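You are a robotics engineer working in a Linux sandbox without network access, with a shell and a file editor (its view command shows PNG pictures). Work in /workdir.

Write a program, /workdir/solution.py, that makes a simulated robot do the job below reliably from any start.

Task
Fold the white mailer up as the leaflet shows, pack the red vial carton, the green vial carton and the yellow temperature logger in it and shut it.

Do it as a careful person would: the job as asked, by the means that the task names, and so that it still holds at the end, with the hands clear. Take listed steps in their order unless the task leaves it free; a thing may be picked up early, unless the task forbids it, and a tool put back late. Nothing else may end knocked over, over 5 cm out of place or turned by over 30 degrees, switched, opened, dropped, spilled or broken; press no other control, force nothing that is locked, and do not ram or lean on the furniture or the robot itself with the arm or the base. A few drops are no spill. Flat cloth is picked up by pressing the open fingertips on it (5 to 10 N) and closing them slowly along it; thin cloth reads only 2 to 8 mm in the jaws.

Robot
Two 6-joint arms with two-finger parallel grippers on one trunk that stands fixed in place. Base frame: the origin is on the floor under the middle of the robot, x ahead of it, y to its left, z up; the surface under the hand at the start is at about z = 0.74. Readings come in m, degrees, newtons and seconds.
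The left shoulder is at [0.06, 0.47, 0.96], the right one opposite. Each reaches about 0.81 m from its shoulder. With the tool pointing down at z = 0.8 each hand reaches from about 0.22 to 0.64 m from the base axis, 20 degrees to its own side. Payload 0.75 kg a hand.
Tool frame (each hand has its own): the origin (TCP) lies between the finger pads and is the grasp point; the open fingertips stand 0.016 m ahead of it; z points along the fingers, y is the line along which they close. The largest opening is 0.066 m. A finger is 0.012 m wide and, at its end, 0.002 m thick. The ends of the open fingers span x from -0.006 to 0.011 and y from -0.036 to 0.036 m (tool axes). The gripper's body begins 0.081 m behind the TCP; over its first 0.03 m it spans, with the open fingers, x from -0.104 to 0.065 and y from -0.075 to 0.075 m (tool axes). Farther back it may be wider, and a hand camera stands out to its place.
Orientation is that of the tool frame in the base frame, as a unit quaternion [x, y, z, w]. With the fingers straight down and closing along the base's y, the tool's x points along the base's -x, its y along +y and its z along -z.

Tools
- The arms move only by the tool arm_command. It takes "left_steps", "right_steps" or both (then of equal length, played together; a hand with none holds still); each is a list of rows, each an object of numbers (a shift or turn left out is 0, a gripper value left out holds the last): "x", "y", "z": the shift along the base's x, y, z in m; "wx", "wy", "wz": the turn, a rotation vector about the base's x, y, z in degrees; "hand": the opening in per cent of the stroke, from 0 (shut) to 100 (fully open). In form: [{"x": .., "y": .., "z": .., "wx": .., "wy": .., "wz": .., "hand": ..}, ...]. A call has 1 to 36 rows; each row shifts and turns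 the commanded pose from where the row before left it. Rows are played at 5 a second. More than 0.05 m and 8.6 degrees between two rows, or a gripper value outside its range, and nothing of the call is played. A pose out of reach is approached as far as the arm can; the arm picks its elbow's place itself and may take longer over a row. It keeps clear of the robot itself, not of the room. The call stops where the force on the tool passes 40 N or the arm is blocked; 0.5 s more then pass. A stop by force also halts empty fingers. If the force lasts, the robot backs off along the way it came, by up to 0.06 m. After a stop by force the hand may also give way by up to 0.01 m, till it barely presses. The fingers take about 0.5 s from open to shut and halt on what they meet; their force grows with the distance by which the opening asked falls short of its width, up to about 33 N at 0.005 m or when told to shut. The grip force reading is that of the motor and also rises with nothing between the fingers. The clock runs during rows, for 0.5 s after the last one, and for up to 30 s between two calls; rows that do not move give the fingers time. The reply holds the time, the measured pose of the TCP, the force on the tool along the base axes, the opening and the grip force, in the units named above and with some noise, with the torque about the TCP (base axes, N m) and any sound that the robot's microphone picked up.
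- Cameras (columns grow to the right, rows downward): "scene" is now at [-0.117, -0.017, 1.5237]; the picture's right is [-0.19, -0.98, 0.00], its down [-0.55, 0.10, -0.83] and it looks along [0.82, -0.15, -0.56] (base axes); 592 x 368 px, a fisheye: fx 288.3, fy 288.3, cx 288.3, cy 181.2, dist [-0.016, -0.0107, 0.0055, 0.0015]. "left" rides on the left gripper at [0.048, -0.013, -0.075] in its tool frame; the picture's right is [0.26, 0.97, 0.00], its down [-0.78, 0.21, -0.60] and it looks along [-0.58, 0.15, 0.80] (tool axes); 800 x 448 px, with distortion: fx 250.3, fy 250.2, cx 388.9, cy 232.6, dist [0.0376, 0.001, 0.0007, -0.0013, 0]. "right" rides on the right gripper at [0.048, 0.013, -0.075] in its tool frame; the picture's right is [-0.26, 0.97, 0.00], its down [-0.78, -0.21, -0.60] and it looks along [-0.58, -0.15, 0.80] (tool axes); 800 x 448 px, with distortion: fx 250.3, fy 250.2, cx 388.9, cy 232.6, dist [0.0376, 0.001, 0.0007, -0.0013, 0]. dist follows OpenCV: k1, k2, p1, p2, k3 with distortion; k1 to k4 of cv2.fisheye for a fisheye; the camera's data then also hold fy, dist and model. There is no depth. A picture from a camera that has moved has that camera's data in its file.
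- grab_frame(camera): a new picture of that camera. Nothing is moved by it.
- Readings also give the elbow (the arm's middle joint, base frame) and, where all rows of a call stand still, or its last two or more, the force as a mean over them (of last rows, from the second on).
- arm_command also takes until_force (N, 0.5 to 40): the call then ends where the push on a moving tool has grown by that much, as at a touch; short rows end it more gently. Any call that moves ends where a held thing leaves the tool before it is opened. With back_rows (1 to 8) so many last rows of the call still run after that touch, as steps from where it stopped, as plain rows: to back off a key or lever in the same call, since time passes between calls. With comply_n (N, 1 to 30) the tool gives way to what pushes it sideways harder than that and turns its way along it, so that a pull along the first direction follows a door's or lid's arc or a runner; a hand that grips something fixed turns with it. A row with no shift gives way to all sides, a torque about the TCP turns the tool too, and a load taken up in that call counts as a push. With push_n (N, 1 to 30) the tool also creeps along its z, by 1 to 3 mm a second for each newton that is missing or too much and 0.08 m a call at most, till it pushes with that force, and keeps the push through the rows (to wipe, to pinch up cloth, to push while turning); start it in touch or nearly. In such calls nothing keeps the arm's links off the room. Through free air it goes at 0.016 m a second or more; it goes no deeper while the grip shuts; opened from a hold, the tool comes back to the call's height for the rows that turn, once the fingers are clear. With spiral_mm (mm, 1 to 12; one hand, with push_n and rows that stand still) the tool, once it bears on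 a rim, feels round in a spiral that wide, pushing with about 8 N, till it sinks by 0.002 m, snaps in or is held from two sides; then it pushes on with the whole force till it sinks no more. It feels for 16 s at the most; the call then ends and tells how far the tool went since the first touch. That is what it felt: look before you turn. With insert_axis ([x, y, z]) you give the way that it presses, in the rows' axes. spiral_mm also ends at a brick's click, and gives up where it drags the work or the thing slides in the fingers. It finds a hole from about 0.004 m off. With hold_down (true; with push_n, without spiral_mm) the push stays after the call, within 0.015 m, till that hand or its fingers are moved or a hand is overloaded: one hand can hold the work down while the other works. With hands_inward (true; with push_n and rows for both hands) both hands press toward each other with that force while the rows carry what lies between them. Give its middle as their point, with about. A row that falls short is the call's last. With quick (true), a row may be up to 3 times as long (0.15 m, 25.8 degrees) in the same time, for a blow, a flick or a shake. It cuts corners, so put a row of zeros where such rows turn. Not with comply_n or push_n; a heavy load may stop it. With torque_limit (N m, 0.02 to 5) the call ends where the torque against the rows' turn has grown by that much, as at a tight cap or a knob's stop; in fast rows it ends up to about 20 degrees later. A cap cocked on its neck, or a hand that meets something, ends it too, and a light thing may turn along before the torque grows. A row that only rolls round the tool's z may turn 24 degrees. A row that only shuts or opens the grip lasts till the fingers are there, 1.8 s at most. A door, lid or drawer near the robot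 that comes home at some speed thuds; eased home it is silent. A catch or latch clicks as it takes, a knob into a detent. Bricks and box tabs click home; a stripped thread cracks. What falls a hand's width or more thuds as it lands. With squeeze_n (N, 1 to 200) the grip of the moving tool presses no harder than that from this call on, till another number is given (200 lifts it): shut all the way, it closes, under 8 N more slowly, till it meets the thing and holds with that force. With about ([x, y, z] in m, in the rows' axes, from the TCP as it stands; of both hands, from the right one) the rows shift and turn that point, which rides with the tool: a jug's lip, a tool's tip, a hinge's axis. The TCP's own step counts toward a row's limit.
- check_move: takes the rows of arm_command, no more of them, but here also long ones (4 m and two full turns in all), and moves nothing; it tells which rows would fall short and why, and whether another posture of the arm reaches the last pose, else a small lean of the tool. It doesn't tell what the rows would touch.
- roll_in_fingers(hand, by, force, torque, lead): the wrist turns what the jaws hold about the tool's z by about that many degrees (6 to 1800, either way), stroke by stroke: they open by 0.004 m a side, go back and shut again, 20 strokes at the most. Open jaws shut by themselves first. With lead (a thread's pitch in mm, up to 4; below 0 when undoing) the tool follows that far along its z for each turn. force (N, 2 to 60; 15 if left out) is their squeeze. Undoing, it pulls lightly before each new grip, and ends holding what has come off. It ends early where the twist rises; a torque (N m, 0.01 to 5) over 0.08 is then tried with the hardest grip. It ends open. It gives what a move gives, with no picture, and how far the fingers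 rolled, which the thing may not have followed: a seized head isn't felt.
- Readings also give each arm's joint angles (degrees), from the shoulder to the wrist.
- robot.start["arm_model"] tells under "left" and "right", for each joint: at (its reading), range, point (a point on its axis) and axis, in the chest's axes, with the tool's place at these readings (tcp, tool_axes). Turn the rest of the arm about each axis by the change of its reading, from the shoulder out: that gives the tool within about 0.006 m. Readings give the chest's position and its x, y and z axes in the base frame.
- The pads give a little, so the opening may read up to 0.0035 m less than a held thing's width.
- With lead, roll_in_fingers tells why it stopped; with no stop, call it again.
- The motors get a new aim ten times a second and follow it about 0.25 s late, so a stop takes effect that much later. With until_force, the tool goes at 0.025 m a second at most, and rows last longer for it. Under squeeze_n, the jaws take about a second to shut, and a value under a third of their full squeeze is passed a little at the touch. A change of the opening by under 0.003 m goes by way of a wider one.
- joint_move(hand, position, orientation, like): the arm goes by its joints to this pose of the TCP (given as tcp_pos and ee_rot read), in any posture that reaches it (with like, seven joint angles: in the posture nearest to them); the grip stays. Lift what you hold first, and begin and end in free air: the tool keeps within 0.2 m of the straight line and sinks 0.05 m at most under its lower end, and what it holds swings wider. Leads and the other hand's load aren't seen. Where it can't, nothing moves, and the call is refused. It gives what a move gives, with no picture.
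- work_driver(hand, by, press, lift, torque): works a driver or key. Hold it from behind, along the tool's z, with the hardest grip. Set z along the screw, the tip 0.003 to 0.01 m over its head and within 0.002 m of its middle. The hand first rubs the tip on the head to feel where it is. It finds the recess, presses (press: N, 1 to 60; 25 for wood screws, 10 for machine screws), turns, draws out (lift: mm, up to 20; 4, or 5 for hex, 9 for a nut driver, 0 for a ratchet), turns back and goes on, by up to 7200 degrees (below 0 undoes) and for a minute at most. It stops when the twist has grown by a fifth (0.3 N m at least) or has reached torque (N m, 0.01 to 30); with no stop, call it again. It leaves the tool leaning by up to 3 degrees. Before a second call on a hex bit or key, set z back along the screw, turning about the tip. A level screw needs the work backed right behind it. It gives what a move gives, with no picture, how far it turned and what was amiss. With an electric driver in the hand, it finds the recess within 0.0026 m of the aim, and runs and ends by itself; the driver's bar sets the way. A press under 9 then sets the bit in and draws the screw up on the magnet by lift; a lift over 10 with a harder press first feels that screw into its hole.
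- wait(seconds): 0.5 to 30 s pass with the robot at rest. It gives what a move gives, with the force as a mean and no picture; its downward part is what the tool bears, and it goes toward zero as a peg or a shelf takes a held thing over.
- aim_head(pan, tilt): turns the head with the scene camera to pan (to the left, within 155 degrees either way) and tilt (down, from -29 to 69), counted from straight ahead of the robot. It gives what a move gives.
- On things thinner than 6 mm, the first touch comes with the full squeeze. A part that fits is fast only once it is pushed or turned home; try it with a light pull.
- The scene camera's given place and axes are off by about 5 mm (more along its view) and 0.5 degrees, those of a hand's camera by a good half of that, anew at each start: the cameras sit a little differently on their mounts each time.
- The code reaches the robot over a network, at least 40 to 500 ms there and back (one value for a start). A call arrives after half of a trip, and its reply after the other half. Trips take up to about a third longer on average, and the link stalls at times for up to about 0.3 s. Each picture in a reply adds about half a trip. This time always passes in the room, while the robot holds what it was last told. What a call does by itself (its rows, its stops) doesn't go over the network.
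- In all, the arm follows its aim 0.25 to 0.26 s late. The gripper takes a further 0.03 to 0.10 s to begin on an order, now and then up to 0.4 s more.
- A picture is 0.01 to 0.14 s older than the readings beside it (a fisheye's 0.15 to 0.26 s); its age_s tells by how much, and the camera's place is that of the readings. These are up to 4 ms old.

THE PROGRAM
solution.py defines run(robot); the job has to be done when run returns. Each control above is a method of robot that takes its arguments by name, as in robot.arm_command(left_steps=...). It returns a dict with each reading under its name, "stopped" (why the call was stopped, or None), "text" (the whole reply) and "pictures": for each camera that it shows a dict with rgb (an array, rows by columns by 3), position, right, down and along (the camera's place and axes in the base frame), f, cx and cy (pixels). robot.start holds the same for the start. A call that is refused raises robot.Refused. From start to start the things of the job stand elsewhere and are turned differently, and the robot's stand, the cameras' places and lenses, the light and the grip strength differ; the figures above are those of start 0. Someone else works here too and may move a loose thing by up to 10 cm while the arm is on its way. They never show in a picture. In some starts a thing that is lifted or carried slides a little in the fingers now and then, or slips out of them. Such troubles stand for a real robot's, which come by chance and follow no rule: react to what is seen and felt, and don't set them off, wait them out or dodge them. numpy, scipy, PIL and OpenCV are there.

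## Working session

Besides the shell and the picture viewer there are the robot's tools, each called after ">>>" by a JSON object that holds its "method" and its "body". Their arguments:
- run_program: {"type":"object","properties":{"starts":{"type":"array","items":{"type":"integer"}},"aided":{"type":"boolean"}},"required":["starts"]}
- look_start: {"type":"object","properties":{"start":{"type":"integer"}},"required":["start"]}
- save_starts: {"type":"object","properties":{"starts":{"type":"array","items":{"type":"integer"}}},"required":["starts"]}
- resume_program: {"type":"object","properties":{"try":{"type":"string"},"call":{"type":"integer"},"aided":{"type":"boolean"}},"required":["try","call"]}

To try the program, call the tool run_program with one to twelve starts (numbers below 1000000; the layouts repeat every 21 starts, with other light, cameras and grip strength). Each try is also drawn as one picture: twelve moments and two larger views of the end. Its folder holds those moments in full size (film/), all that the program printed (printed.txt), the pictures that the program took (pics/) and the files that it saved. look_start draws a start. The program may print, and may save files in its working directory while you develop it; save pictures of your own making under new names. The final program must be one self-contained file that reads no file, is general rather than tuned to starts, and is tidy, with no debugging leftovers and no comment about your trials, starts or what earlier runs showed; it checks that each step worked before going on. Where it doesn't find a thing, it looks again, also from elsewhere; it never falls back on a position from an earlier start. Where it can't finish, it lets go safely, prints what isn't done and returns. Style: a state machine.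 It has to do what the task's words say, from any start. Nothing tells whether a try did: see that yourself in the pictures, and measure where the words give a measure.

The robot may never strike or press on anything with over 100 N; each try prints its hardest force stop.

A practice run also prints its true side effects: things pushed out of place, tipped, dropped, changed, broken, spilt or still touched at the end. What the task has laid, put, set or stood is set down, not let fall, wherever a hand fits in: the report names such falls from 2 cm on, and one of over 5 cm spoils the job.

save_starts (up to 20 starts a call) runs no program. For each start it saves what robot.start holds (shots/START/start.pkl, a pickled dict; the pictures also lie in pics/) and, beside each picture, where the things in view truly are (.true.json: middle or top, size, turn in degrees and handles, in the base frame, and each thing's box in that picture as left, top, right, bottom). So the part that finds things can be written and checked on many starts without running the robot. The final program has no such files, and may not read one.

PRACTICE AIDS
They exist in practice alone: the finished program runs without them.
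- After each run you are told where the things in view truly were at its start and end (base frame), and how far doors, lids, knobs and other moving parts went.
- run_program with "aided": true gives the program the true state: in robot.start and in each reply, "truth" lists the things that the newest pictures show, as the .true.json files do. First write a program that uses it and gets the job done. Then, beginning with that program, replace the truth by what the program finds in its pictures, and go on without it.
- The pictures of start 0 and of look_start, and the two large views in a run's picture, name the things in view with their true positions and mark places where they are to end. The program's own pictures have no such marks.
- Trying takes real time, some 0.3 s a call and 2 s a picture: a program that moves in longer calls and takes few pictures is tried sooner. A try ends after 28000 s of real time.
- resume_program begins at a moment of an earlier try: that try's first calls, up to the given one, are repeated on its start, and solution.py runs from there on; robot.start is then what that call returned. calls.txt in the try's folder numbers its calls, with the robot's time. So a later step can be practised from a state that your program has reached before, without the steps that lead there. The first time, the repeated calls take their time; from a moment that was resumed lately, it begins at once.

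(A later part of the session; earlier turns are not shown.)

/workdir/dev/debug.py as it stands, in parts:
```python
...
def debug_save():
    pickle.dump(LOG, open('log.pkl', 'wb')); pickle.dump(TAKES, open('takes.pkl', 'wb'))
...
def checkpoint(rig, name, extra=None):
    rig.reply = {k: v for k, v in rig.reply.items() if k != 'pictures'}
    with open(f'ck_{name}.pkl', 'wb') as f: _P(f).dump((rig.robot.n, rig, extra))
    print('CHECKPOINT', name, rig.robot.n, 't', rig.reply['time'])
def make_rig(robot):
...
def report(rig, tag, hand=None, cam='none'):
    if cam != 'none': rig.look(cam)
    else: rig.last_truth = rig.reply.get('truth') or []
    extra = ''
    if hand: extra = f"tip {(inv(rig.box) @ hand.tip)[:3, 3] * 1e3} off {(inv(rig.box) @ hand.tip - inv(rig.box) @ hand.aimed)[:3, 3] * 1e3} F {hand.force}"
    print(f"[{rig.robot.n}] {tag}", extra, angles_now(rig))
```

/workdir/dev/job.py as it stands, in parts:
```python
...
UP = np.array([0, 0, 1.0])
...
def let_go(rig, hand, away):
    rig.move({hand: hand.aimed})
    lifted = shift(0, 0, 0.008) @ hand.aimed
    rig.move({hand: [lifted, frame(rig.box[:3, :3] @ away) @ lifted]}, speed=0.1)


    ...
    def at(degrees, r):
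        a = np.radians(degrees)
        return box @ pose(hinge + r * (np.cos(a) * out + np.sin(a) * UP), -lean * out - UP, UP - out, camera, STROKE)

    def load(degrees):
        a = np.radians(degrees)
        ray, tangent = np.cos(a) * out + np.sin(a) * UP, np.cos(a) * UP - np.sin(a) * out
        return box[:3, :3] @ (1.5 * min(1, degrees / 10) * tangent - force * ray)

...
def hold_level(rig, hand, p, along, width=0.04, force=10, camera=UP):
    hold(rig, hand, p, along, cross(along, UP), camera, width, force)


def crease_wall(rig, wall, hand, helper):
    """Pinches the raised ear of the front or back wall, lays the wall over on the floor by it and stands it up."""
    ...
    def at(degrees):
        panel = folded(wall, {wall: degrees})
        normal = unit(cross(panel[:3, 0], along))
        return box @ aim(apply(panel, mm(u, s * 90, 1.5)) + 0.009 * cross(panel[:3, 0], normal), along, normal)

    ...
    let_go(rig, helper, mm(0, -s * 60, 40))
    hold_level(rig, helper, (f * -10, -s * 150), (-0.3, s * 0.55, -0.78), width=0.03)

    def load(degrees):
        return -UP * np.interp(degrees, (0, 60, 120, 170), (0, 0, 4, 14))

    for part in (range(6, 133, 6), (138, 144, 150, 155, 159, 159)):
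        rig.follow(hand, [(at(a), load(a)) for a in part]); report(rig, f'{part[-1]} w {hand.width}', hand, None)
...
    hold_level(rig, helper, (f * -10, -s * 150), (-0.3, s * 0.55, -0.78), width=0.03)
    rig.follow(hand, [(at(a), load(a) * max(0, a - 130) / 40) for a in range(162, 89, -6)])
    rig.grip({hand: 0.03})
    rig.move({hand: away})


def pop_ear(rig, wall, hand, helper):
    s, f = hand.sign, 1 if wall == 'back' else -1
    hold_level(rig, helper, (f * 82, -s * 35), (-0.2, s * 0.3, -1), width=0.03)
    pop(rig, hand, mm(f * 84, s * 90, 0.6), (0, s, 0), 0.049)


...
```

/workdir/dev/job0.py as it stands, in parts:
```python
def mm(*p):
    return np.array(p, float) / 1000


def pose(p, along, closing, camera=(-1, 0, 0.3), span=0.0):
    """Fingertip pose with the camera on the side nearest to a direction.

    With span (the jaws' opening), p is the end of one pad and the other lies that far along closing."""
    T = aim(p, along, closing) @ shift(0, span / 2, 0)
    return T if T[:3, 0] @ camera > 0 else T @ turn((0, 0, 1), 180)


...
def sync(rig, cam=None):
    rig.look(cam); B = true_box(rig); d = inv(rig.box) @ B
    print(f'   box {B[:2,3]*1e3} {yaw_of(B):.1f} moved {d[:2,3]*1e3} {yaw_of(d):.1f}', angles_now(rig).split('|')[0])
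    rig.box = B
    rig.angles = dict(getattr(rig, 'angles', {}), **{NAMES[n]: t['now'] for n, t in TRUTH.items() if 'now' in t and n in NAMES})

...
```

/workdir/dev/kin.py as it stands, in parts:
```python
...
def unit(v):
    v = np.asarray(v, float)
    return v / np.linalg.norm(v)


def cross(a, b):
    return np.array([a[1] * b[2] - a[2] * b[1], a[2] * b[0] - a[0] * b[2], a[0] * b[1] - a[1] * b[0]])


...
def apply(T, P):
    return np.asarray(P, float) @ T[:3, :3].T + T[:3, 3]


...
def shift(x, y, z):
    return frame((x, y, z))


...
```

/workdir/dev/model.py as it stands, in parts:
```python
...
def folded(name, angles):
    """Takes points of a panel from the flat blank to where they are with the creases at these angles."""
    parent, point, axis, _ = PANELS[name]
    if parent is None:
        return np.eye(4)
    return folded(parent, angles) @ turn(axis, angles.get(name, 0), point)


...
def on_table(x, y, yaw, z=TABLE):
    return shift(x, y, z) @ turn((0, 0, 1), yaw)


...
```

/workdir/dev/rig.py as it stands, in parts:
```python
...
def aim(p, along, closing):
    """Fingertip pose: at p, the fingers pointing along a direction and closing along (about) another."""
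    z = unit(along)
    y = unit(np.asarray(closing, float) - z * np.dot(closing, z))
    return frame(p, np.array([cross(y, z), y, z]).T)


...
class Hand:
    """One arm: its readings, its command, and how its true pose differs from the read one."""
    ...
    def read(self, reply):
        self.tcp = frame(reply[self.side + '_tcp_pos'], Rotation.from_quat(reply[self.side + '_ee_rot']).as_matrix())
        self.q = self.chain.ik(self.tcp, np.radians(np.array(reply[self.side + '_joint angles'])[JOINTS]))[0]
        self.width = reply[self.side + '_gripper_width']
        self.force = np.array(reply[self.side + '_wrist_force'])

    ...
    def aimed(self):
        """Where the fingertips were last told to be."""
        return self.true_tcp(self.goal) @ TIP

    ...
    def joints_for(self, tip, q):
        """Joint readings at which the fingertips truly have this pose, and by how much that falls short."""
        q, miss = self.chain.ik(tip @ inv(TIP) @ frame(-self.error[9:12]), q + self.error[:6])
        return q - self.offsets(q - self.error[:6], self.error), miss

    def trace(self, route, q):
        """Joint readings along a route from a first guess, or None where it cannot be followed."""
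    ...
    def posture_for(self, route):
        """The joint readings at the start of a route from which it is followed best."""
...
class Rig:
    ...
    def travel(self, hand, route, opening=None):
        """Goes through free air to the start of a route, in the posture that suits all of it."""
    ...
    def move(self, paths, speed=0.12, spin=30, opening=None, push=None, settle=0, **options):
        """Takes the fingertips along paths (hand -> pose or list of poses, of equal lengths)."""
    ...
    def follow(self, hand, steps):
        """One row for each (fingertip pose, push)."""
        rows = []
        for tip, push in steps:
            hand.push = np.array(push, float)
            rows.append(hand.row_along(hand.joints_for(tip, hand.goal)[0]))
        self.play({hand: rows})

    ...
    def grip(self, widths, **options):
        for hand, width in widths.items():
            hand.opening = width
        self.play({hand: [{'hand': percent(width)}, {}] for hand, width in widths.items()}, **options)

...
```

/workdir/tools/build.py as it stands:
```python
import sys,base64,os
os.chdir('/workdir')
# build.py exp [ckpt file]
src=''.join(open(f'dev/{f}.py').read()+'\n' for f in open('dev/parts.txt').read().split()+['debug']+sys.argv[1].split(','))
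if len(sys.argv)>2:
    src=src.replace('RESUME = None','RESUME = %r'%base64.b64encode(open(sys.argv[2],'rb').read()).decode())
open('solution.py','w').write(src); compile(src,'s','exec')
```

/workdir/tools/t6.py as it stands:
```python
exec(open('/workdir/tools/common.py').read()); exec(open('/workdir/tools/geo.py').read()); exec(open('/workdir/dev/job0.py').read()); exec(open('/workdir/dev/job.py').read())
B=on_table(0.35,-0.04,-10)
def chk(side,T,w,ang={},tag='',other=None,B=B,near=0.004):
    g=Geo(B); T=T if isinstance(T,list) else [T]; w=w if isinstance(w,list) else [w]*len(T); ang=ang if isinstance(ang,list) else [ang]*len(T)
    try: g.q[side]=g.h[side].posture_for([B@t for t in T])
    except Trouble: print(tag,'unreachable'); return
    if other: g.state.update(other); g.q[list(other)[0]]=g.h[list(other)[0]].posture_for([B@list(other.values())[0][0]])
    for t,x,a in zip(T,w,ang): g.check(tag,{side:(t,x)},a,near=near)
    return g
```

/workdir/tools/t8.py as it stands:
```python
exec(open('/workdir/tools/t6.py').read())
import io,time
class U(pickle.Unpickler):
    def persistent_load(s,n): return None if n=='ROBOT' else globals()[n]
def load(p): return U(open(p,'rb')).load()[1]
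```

```bash
cd /workdir && python3 - <<'E'
s=open('dev/job.py').read()
s=s.replace('''    rig.follow(hand, [(at(a), load(a) * max(0, a - 130) / 40) for a in range(150, 89, -6)])
''','''    checkpoint(rig, 'laid')
    rig.angles[wall] = 147
    let_go(rig, helper, mm(0, -s * 20, 90))
    top = lambda a, up=0: box @ pose(apply(folded(wall, {wall: a}), mm(f * 110, -s * 30, -up)), (0, s * 0.15, -1), (0, 1, 0), camera=(1, 0, 0))
    rig.travel(helper, [shift(0, 0, 0.06) @ top(147), top(147), top(175)], 0.02)
    rig.move({helper: top(147, 5)}, speed=0.06)
    for a, force in ((148, 5), (155, 10), (162, 14), (170, 17), (176, 19)):
        rig.follow(helper, [(top(a), -force * UP)] * 2); report(rig, f'press {a}', helper, None)
        rig.follow(hand, [(at(min(a + 10, 175)), load(159))] * 2); report(rig, f'pinch {a}', hand, hand)
    let_go(rig, helper, mm(0, -s * 60, 90))
    hold_level(rig, helper, (f * -10, -s * 150), (-0.3, s * 0.55, -0.78), width=0.03)
    rig.follow(hand, [(at(a), load(a) * max(0, a - 130) / 40) for a in range(162, 89, -6)])
''')
open('dev/job.py','w').write(s)
E
cat > dev/e4.py <<'E'
def run(robot):
  try:
    rig,_=make_rig(robot); L,R=rig.left,rig.right
    rig.angles={'back':78}
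    pop_ear(rig,'front',L,R); sync(rig,L)
    crease_wall(rig,'front',L,R)
    let_go(rig,R,mm(0,-40,90)); sync(rig,L); sync(rig)
    checkpoint(rig,'front')
  finally: debug_save()
E
python3 tools/build.py job0,job,e4 runs/033_start0/ck_back.pkl
```

```text
(no output)
```

>>> {"method": "resume_program", "body": {"try": "033_start0", "call": 74, "aided": true}}

```text
start 0: the program crashed; ended at 178 s after 59 calls; force stops 1, the hardest at 40 N; side effects: mailer front is still touched; mailer left front ear is still touched; picture: runs/046_start0/film.png
truly, at the start (base frame, m): white mailer middle [0.323, -0.028, 0.741], turned -106.0 degrees; red vial carton middle [0.319, 0.277, 0.756], turned -115.0 degrees; white mailer inside top [0.327, -0.029, 0.743], turned -106.0 degrees; green vial carton middle [0.436, 0.258, 0.756], turned -93.0 degrees; yellow temperature logger middle [0.35, -0.436, 0.749], turned -130.0 degrees; white mailer left wall top middle [0.367, 0.126, 0.741], turned to 0.0 degrees (shut 90.0, open 0.0); white mailer left outer wall middle [0.358, 0.092, 0.741], turned to -0.0 degrees (shut 90.0, open 0.0); white mailer left front ear middle [0.274, 0.105, 0.741], turned to -0.0 degrees (shut 90.0, open 0.0); white mailer left inner wall middle [0.377, 0.159, 0.741], turned to 0.0 degrees (shut 90.0, open 0.0); white mailer right back ear middle [0.372, -0.16, 0.741], turned to 0.0 degrees (shut 90.0, open 0.0); white mailer right outer wall middle [0.288, -0.148, 0.741], turned to -0.0 degrees (shut 90.0, open 0.0); white mailer right wall top middle [0.278, -0.181, 0.741], turned to 0.0 degrees (shut 90.0, open 0.0); white mailer left back ear middle [0.435, 0.058, 0.741], turned to 0.0 degrees (shut 90.0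, open 0.0); white mailer right inner wall middle [0.269, -0.214, 0.741], turned to 0.0 degrees (shut 90.0, open 0.0); white mailer back wall middle [0.405, -0.051, 0.741], turned to -0.0 degrees (shut 90.0, open 0.0); white mailer front wall middle [0.241, -0.004, 0.741], turned to 0.0 degrees (shut 90.0, open 0.0)
truly, at the end (base frame, m): white mailer middle [0.351, -0.035, 0.741], turned -100.0 degrees; red vial carton middle [0.319, 0.277, 0.756], turned -115.0 degrees; white mailer inside top [0.355, -0.035, 0.743], turned -100.0 degrees; green vial carton middle [0.436, 0.258, 0.756], turned -93.0 degrees; yellow temperature logger middle [0.35, -0.436, 0.749], turned -130.0 degrees; white mailer left front ear middle [0.336, 0.075, 0.771], turned to -50.9 degrees (shut 90.0, open 0.0); white mailer front wall middle [0.326, -0.03, 0.754], turned to 155.5 degrees (shut 90.0, open 0.0); white mailer left outer wall middle [0.373, 0.088, 0.742], turned to 0.8 degrees (shut 90.0, open 0.0); white mailer left wall top middle [0.379, 0.123, 0.742], turned to -0.0 degrees (shut 90.0, open 0.0); white mailer right front ear middle [0.298, -0.129, 0.772], turned to -57.6 degrees (shut 90.0, open 0.0); white mailer left back ear middle [0.434, 0.066, 0.77], turned to -10.4 degrees (shut 90.0, open 0.0); white mailer back wall middle [0.41, -0.045, 0.773], turned to 79.7 degrees (shut 90.0, open 0.0); white mailer left inner wall middle [0.385, 0.156, 0.743], turned to -0.0 degrees (shut 90.0, open 0.0); white mailer right outer wall middle [0.329, -0.158, 0.742], turned to 0.0 degrees (shut 90.0, open 0.0); white mailer left lid wing middle [0.443, 0.056, 0.855], turned to 0.1 degrees (shut 90.0, open 0.0); white mailer right back ear middle [0.393, -0.157, 0.77],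 turned to -11.1 degrees (shut 90.0, open 0.0)
truly, parts that move: white mailer left wall top turns from 90 (shut) to 0 (open) degrees: 0 at the start, 0 to 0 on the way, -0 at the end; white mailer left outer wall turns from 90 (shut) to 0 (open) degrees: -0 at the start, -0 to 5.7 on the way, 0.8 at the end; white mailer left front ear turns from 90 (shut) to 0 (open) degrees: -0 at the start, -50.9 to 50.5 on the way, -50.9 at the end; white mailer left inner wall turns from 90 (shut) to 0 (open) degrees: 0 at the start, 0 to 0 on the way, -0 at the end; white mailer right back ear turns from 90 (shut) to 0 (open) degrees: 0 at the start, -11.2 to 0 on the way, -11.1 at the end; white mailer right outer wall turns from 90 (shut) to 0 (open) degrees: -0 at the start, -2.2 to 0.1 on the way, 0 at the end; white mailer right wall top turns from 90 (shut) to 0 (open) degrees: 0 at the start, 0 to 1.6 on the way, 1.1 at the end; white mailer left back ear turns from 90 (shut) to 0 (open) degrees: 0 at the start, -10.4 to 0 on the way, -10.4 at the end
 9.9] off [ 0.  -1.6  2.2] F [-1.6 -1.6  7.3] Lfront ear=40 back=79 Rback ear=-11 Lback ear=-10 | box 344 -37 1 -12 t0
[113] 132 w 0.0024 tip [-22.4  96.7  46.2] off [ 2.4 -0.8  5.1] F [-0.3 -3.1 15.7] Lfront ear=-32 Rback ear=-11 Lback ear=-10 front=125 | box 346 -37 1 -13 t0
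[115] 159 w 0.0029 tip [-8.4 94.8 33.5] off [ 2.  -1.9  8.8] F [-10.1   4.9  30.4] Lfront ear=-39 Rfront ear=-18 Rback ear=-11 Lback ear=-10 front=147 | box 346 -37 1 -12 t0
CHECKPOINT laid 115 t 159.6
[124] press 148 tip [ -9.  -31.1  26.7] off [-1.7 -1.1 -5.8] F [-2.  -0.9  7.8] Lfront ear=-43 front=153 Rfront ear=-48 Lback ear=-10 back=80 Rback ear=-11 | box 349 -35 1 -10 t1
[126] pinch 148 tip [-6.9 96.  30. ] off [ 3.9 -0.8  4.6] F [  8.  -12.2  13.6] Lfront ear=-42 front=152 Rfront ear=-47 Lback ear=-10 back=80 Rback ear=-11 | box 349 -35 0 -10 t0
[128] press 155 tip [ -9.1 -31.1  25. ] off [-5.2 -1.1 -1.5] F [-7.3 -6.5 21.5] Lfront ear=-42 front=153 Rfront ear=-46 Lback ear=-10 back=80 Rback ear=-11 | box 349 -35 0 -10 t0
[130] pinch 155 tip [-6.4 95.9 29. ] off [ 1.9 -0.7  8.9] F [-11.5   5.5  30.5] Lfront ear=-46 front=154 Rfront ear=-50 Lback ear=-10 back=80 Rback ear=-11 | box 350 -35 0 -10 t0
[132] press 162 tip [ -7.6 -30.3  22.6] off [-6.4 -0.3  2.3] F [-8.8 -4.7 31.1] Lfront ear=-48 front=155 Rfront ear=-54 Lback ear=-10 back=80 Rback ear=-11 | box 350 -34 0 -10 t0
<133> stopped in row 2 (left hand): the force on the tool passed its limit at 40 N (the readings are from after the stop); the commanded pose is now the measured one
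Traceback (most recent call last):
  File "solution.py", line 1175, in run
    crease_wall(rig,'front',L,R)
    ~~~~~~~~~~~^^^^^^^^^^^^^^^^^
  File "solution.py", line 1063, in crease_wall
    rig.follow(hand, [(at(min(a + 10, 175)), load(159))] * 2); report(rig, f'pinch {a}', hand, hand)
    ~~~~~~~~~~^^^^^^^^^^^^^^^^^^^^^^^^^^^^^^^^^^^^^^^^^^^^^^^
  File "solution.py", line 689, in follow
    self.play({hand: rows})
    ~~~~~~~~~^^^^^^^^^^^^^^
  File "solution.py", line 642, in play
    raise Trouble(f'the arm was stopped ({why})')
<run_path>.Trouble: the arm was stopped (stopped in row 2 (left hand): the force on the tool passed its limit at 40 N (the readings are from after the stop); the commanded pose is now the measured one)
```

```bash
cd /workdir
cat > /tmp/a.py <<'E'
exec(open('/workdir/tools/t8.py').read())
rig=load('/workdir/runs/046_start0/ck_laid.pkl'); L,R=rig.left,rig.right
print(np.degrees(L.q))
def at(box,wall,s,degrees,along,h=103):
    f=1 if wall=='back' else -1
    panel = folded(wall, {wall: degrees}); along=unit(along)
    normal = unit(cross(panel[:3, 0], along))
    return box @ aim(apply(panel, mm(f*h, s * 90, 1.5)) + 0.009 * cross(panel[:3, 0], normal), along, normal)
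q=L.q
for a,al in ((150,(0,-.72,-.69)),(150,(-.1,-.5,-.85)),(155,(-.15,-.25,-.95)),(165,(-.1,0,-1)),(172,(0,0,-1))):
    q,m=L.joints_for(at(rig.box,'front',1,a,al),q); print(a,np.degrees(q).round(),m)
for wall in('back','front'):
 for side,s in(('left',1),('right',-1)):
  for B in (on_table(.33,-.04,0),on_table(.31,-.04,-10),on_table(.31,-.04,10)):
    h=Hand(side,ST)
    route=[at(B,wall,s,a,(0,-s*.72,-.69)) for a in range(0,141,20)]+[at(B,wall,s,a,(x,-s*y,z)) for a,(x,y,z) in ((148,(-.1,.5,-.85)),(155,(-.15,.25,-.95)),(165,(-.1,0,-1)),(172,(0,0,-1)))]
    try:
        q=h.posture_for(route); P=np.degrees(h.trace(route,q)).round(); print(wall,side,P[0],P[-1],'min j5',abs(P[:,4]).min())
    except Trouble: print(wall,side,'no')
E
python3 /tmp/a.py
```

```text
[ 38.66  37.66 104.41  73.75  42.5  125.31]
150 [ 38.  38. 106.  76.  43. 120.] 2.9268451875633613e-07
150 [ 43.  38.  95.  42.  46. 161.] 4.422682099370847e-07
155 [ 48.  42.  82.  19.  58. 174.] 0.07392683684018224
165 [ 53.  47.  72.   3.  67. 174.] 0.155939286355016
172 [ 54.  45.  77.  -1.  60. 174.] 0.16687139267695847
back left no
back left no
back left no
back right no
back right no
back right no
front left no
front left no
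front left no
front right no
front right no
front right no
```

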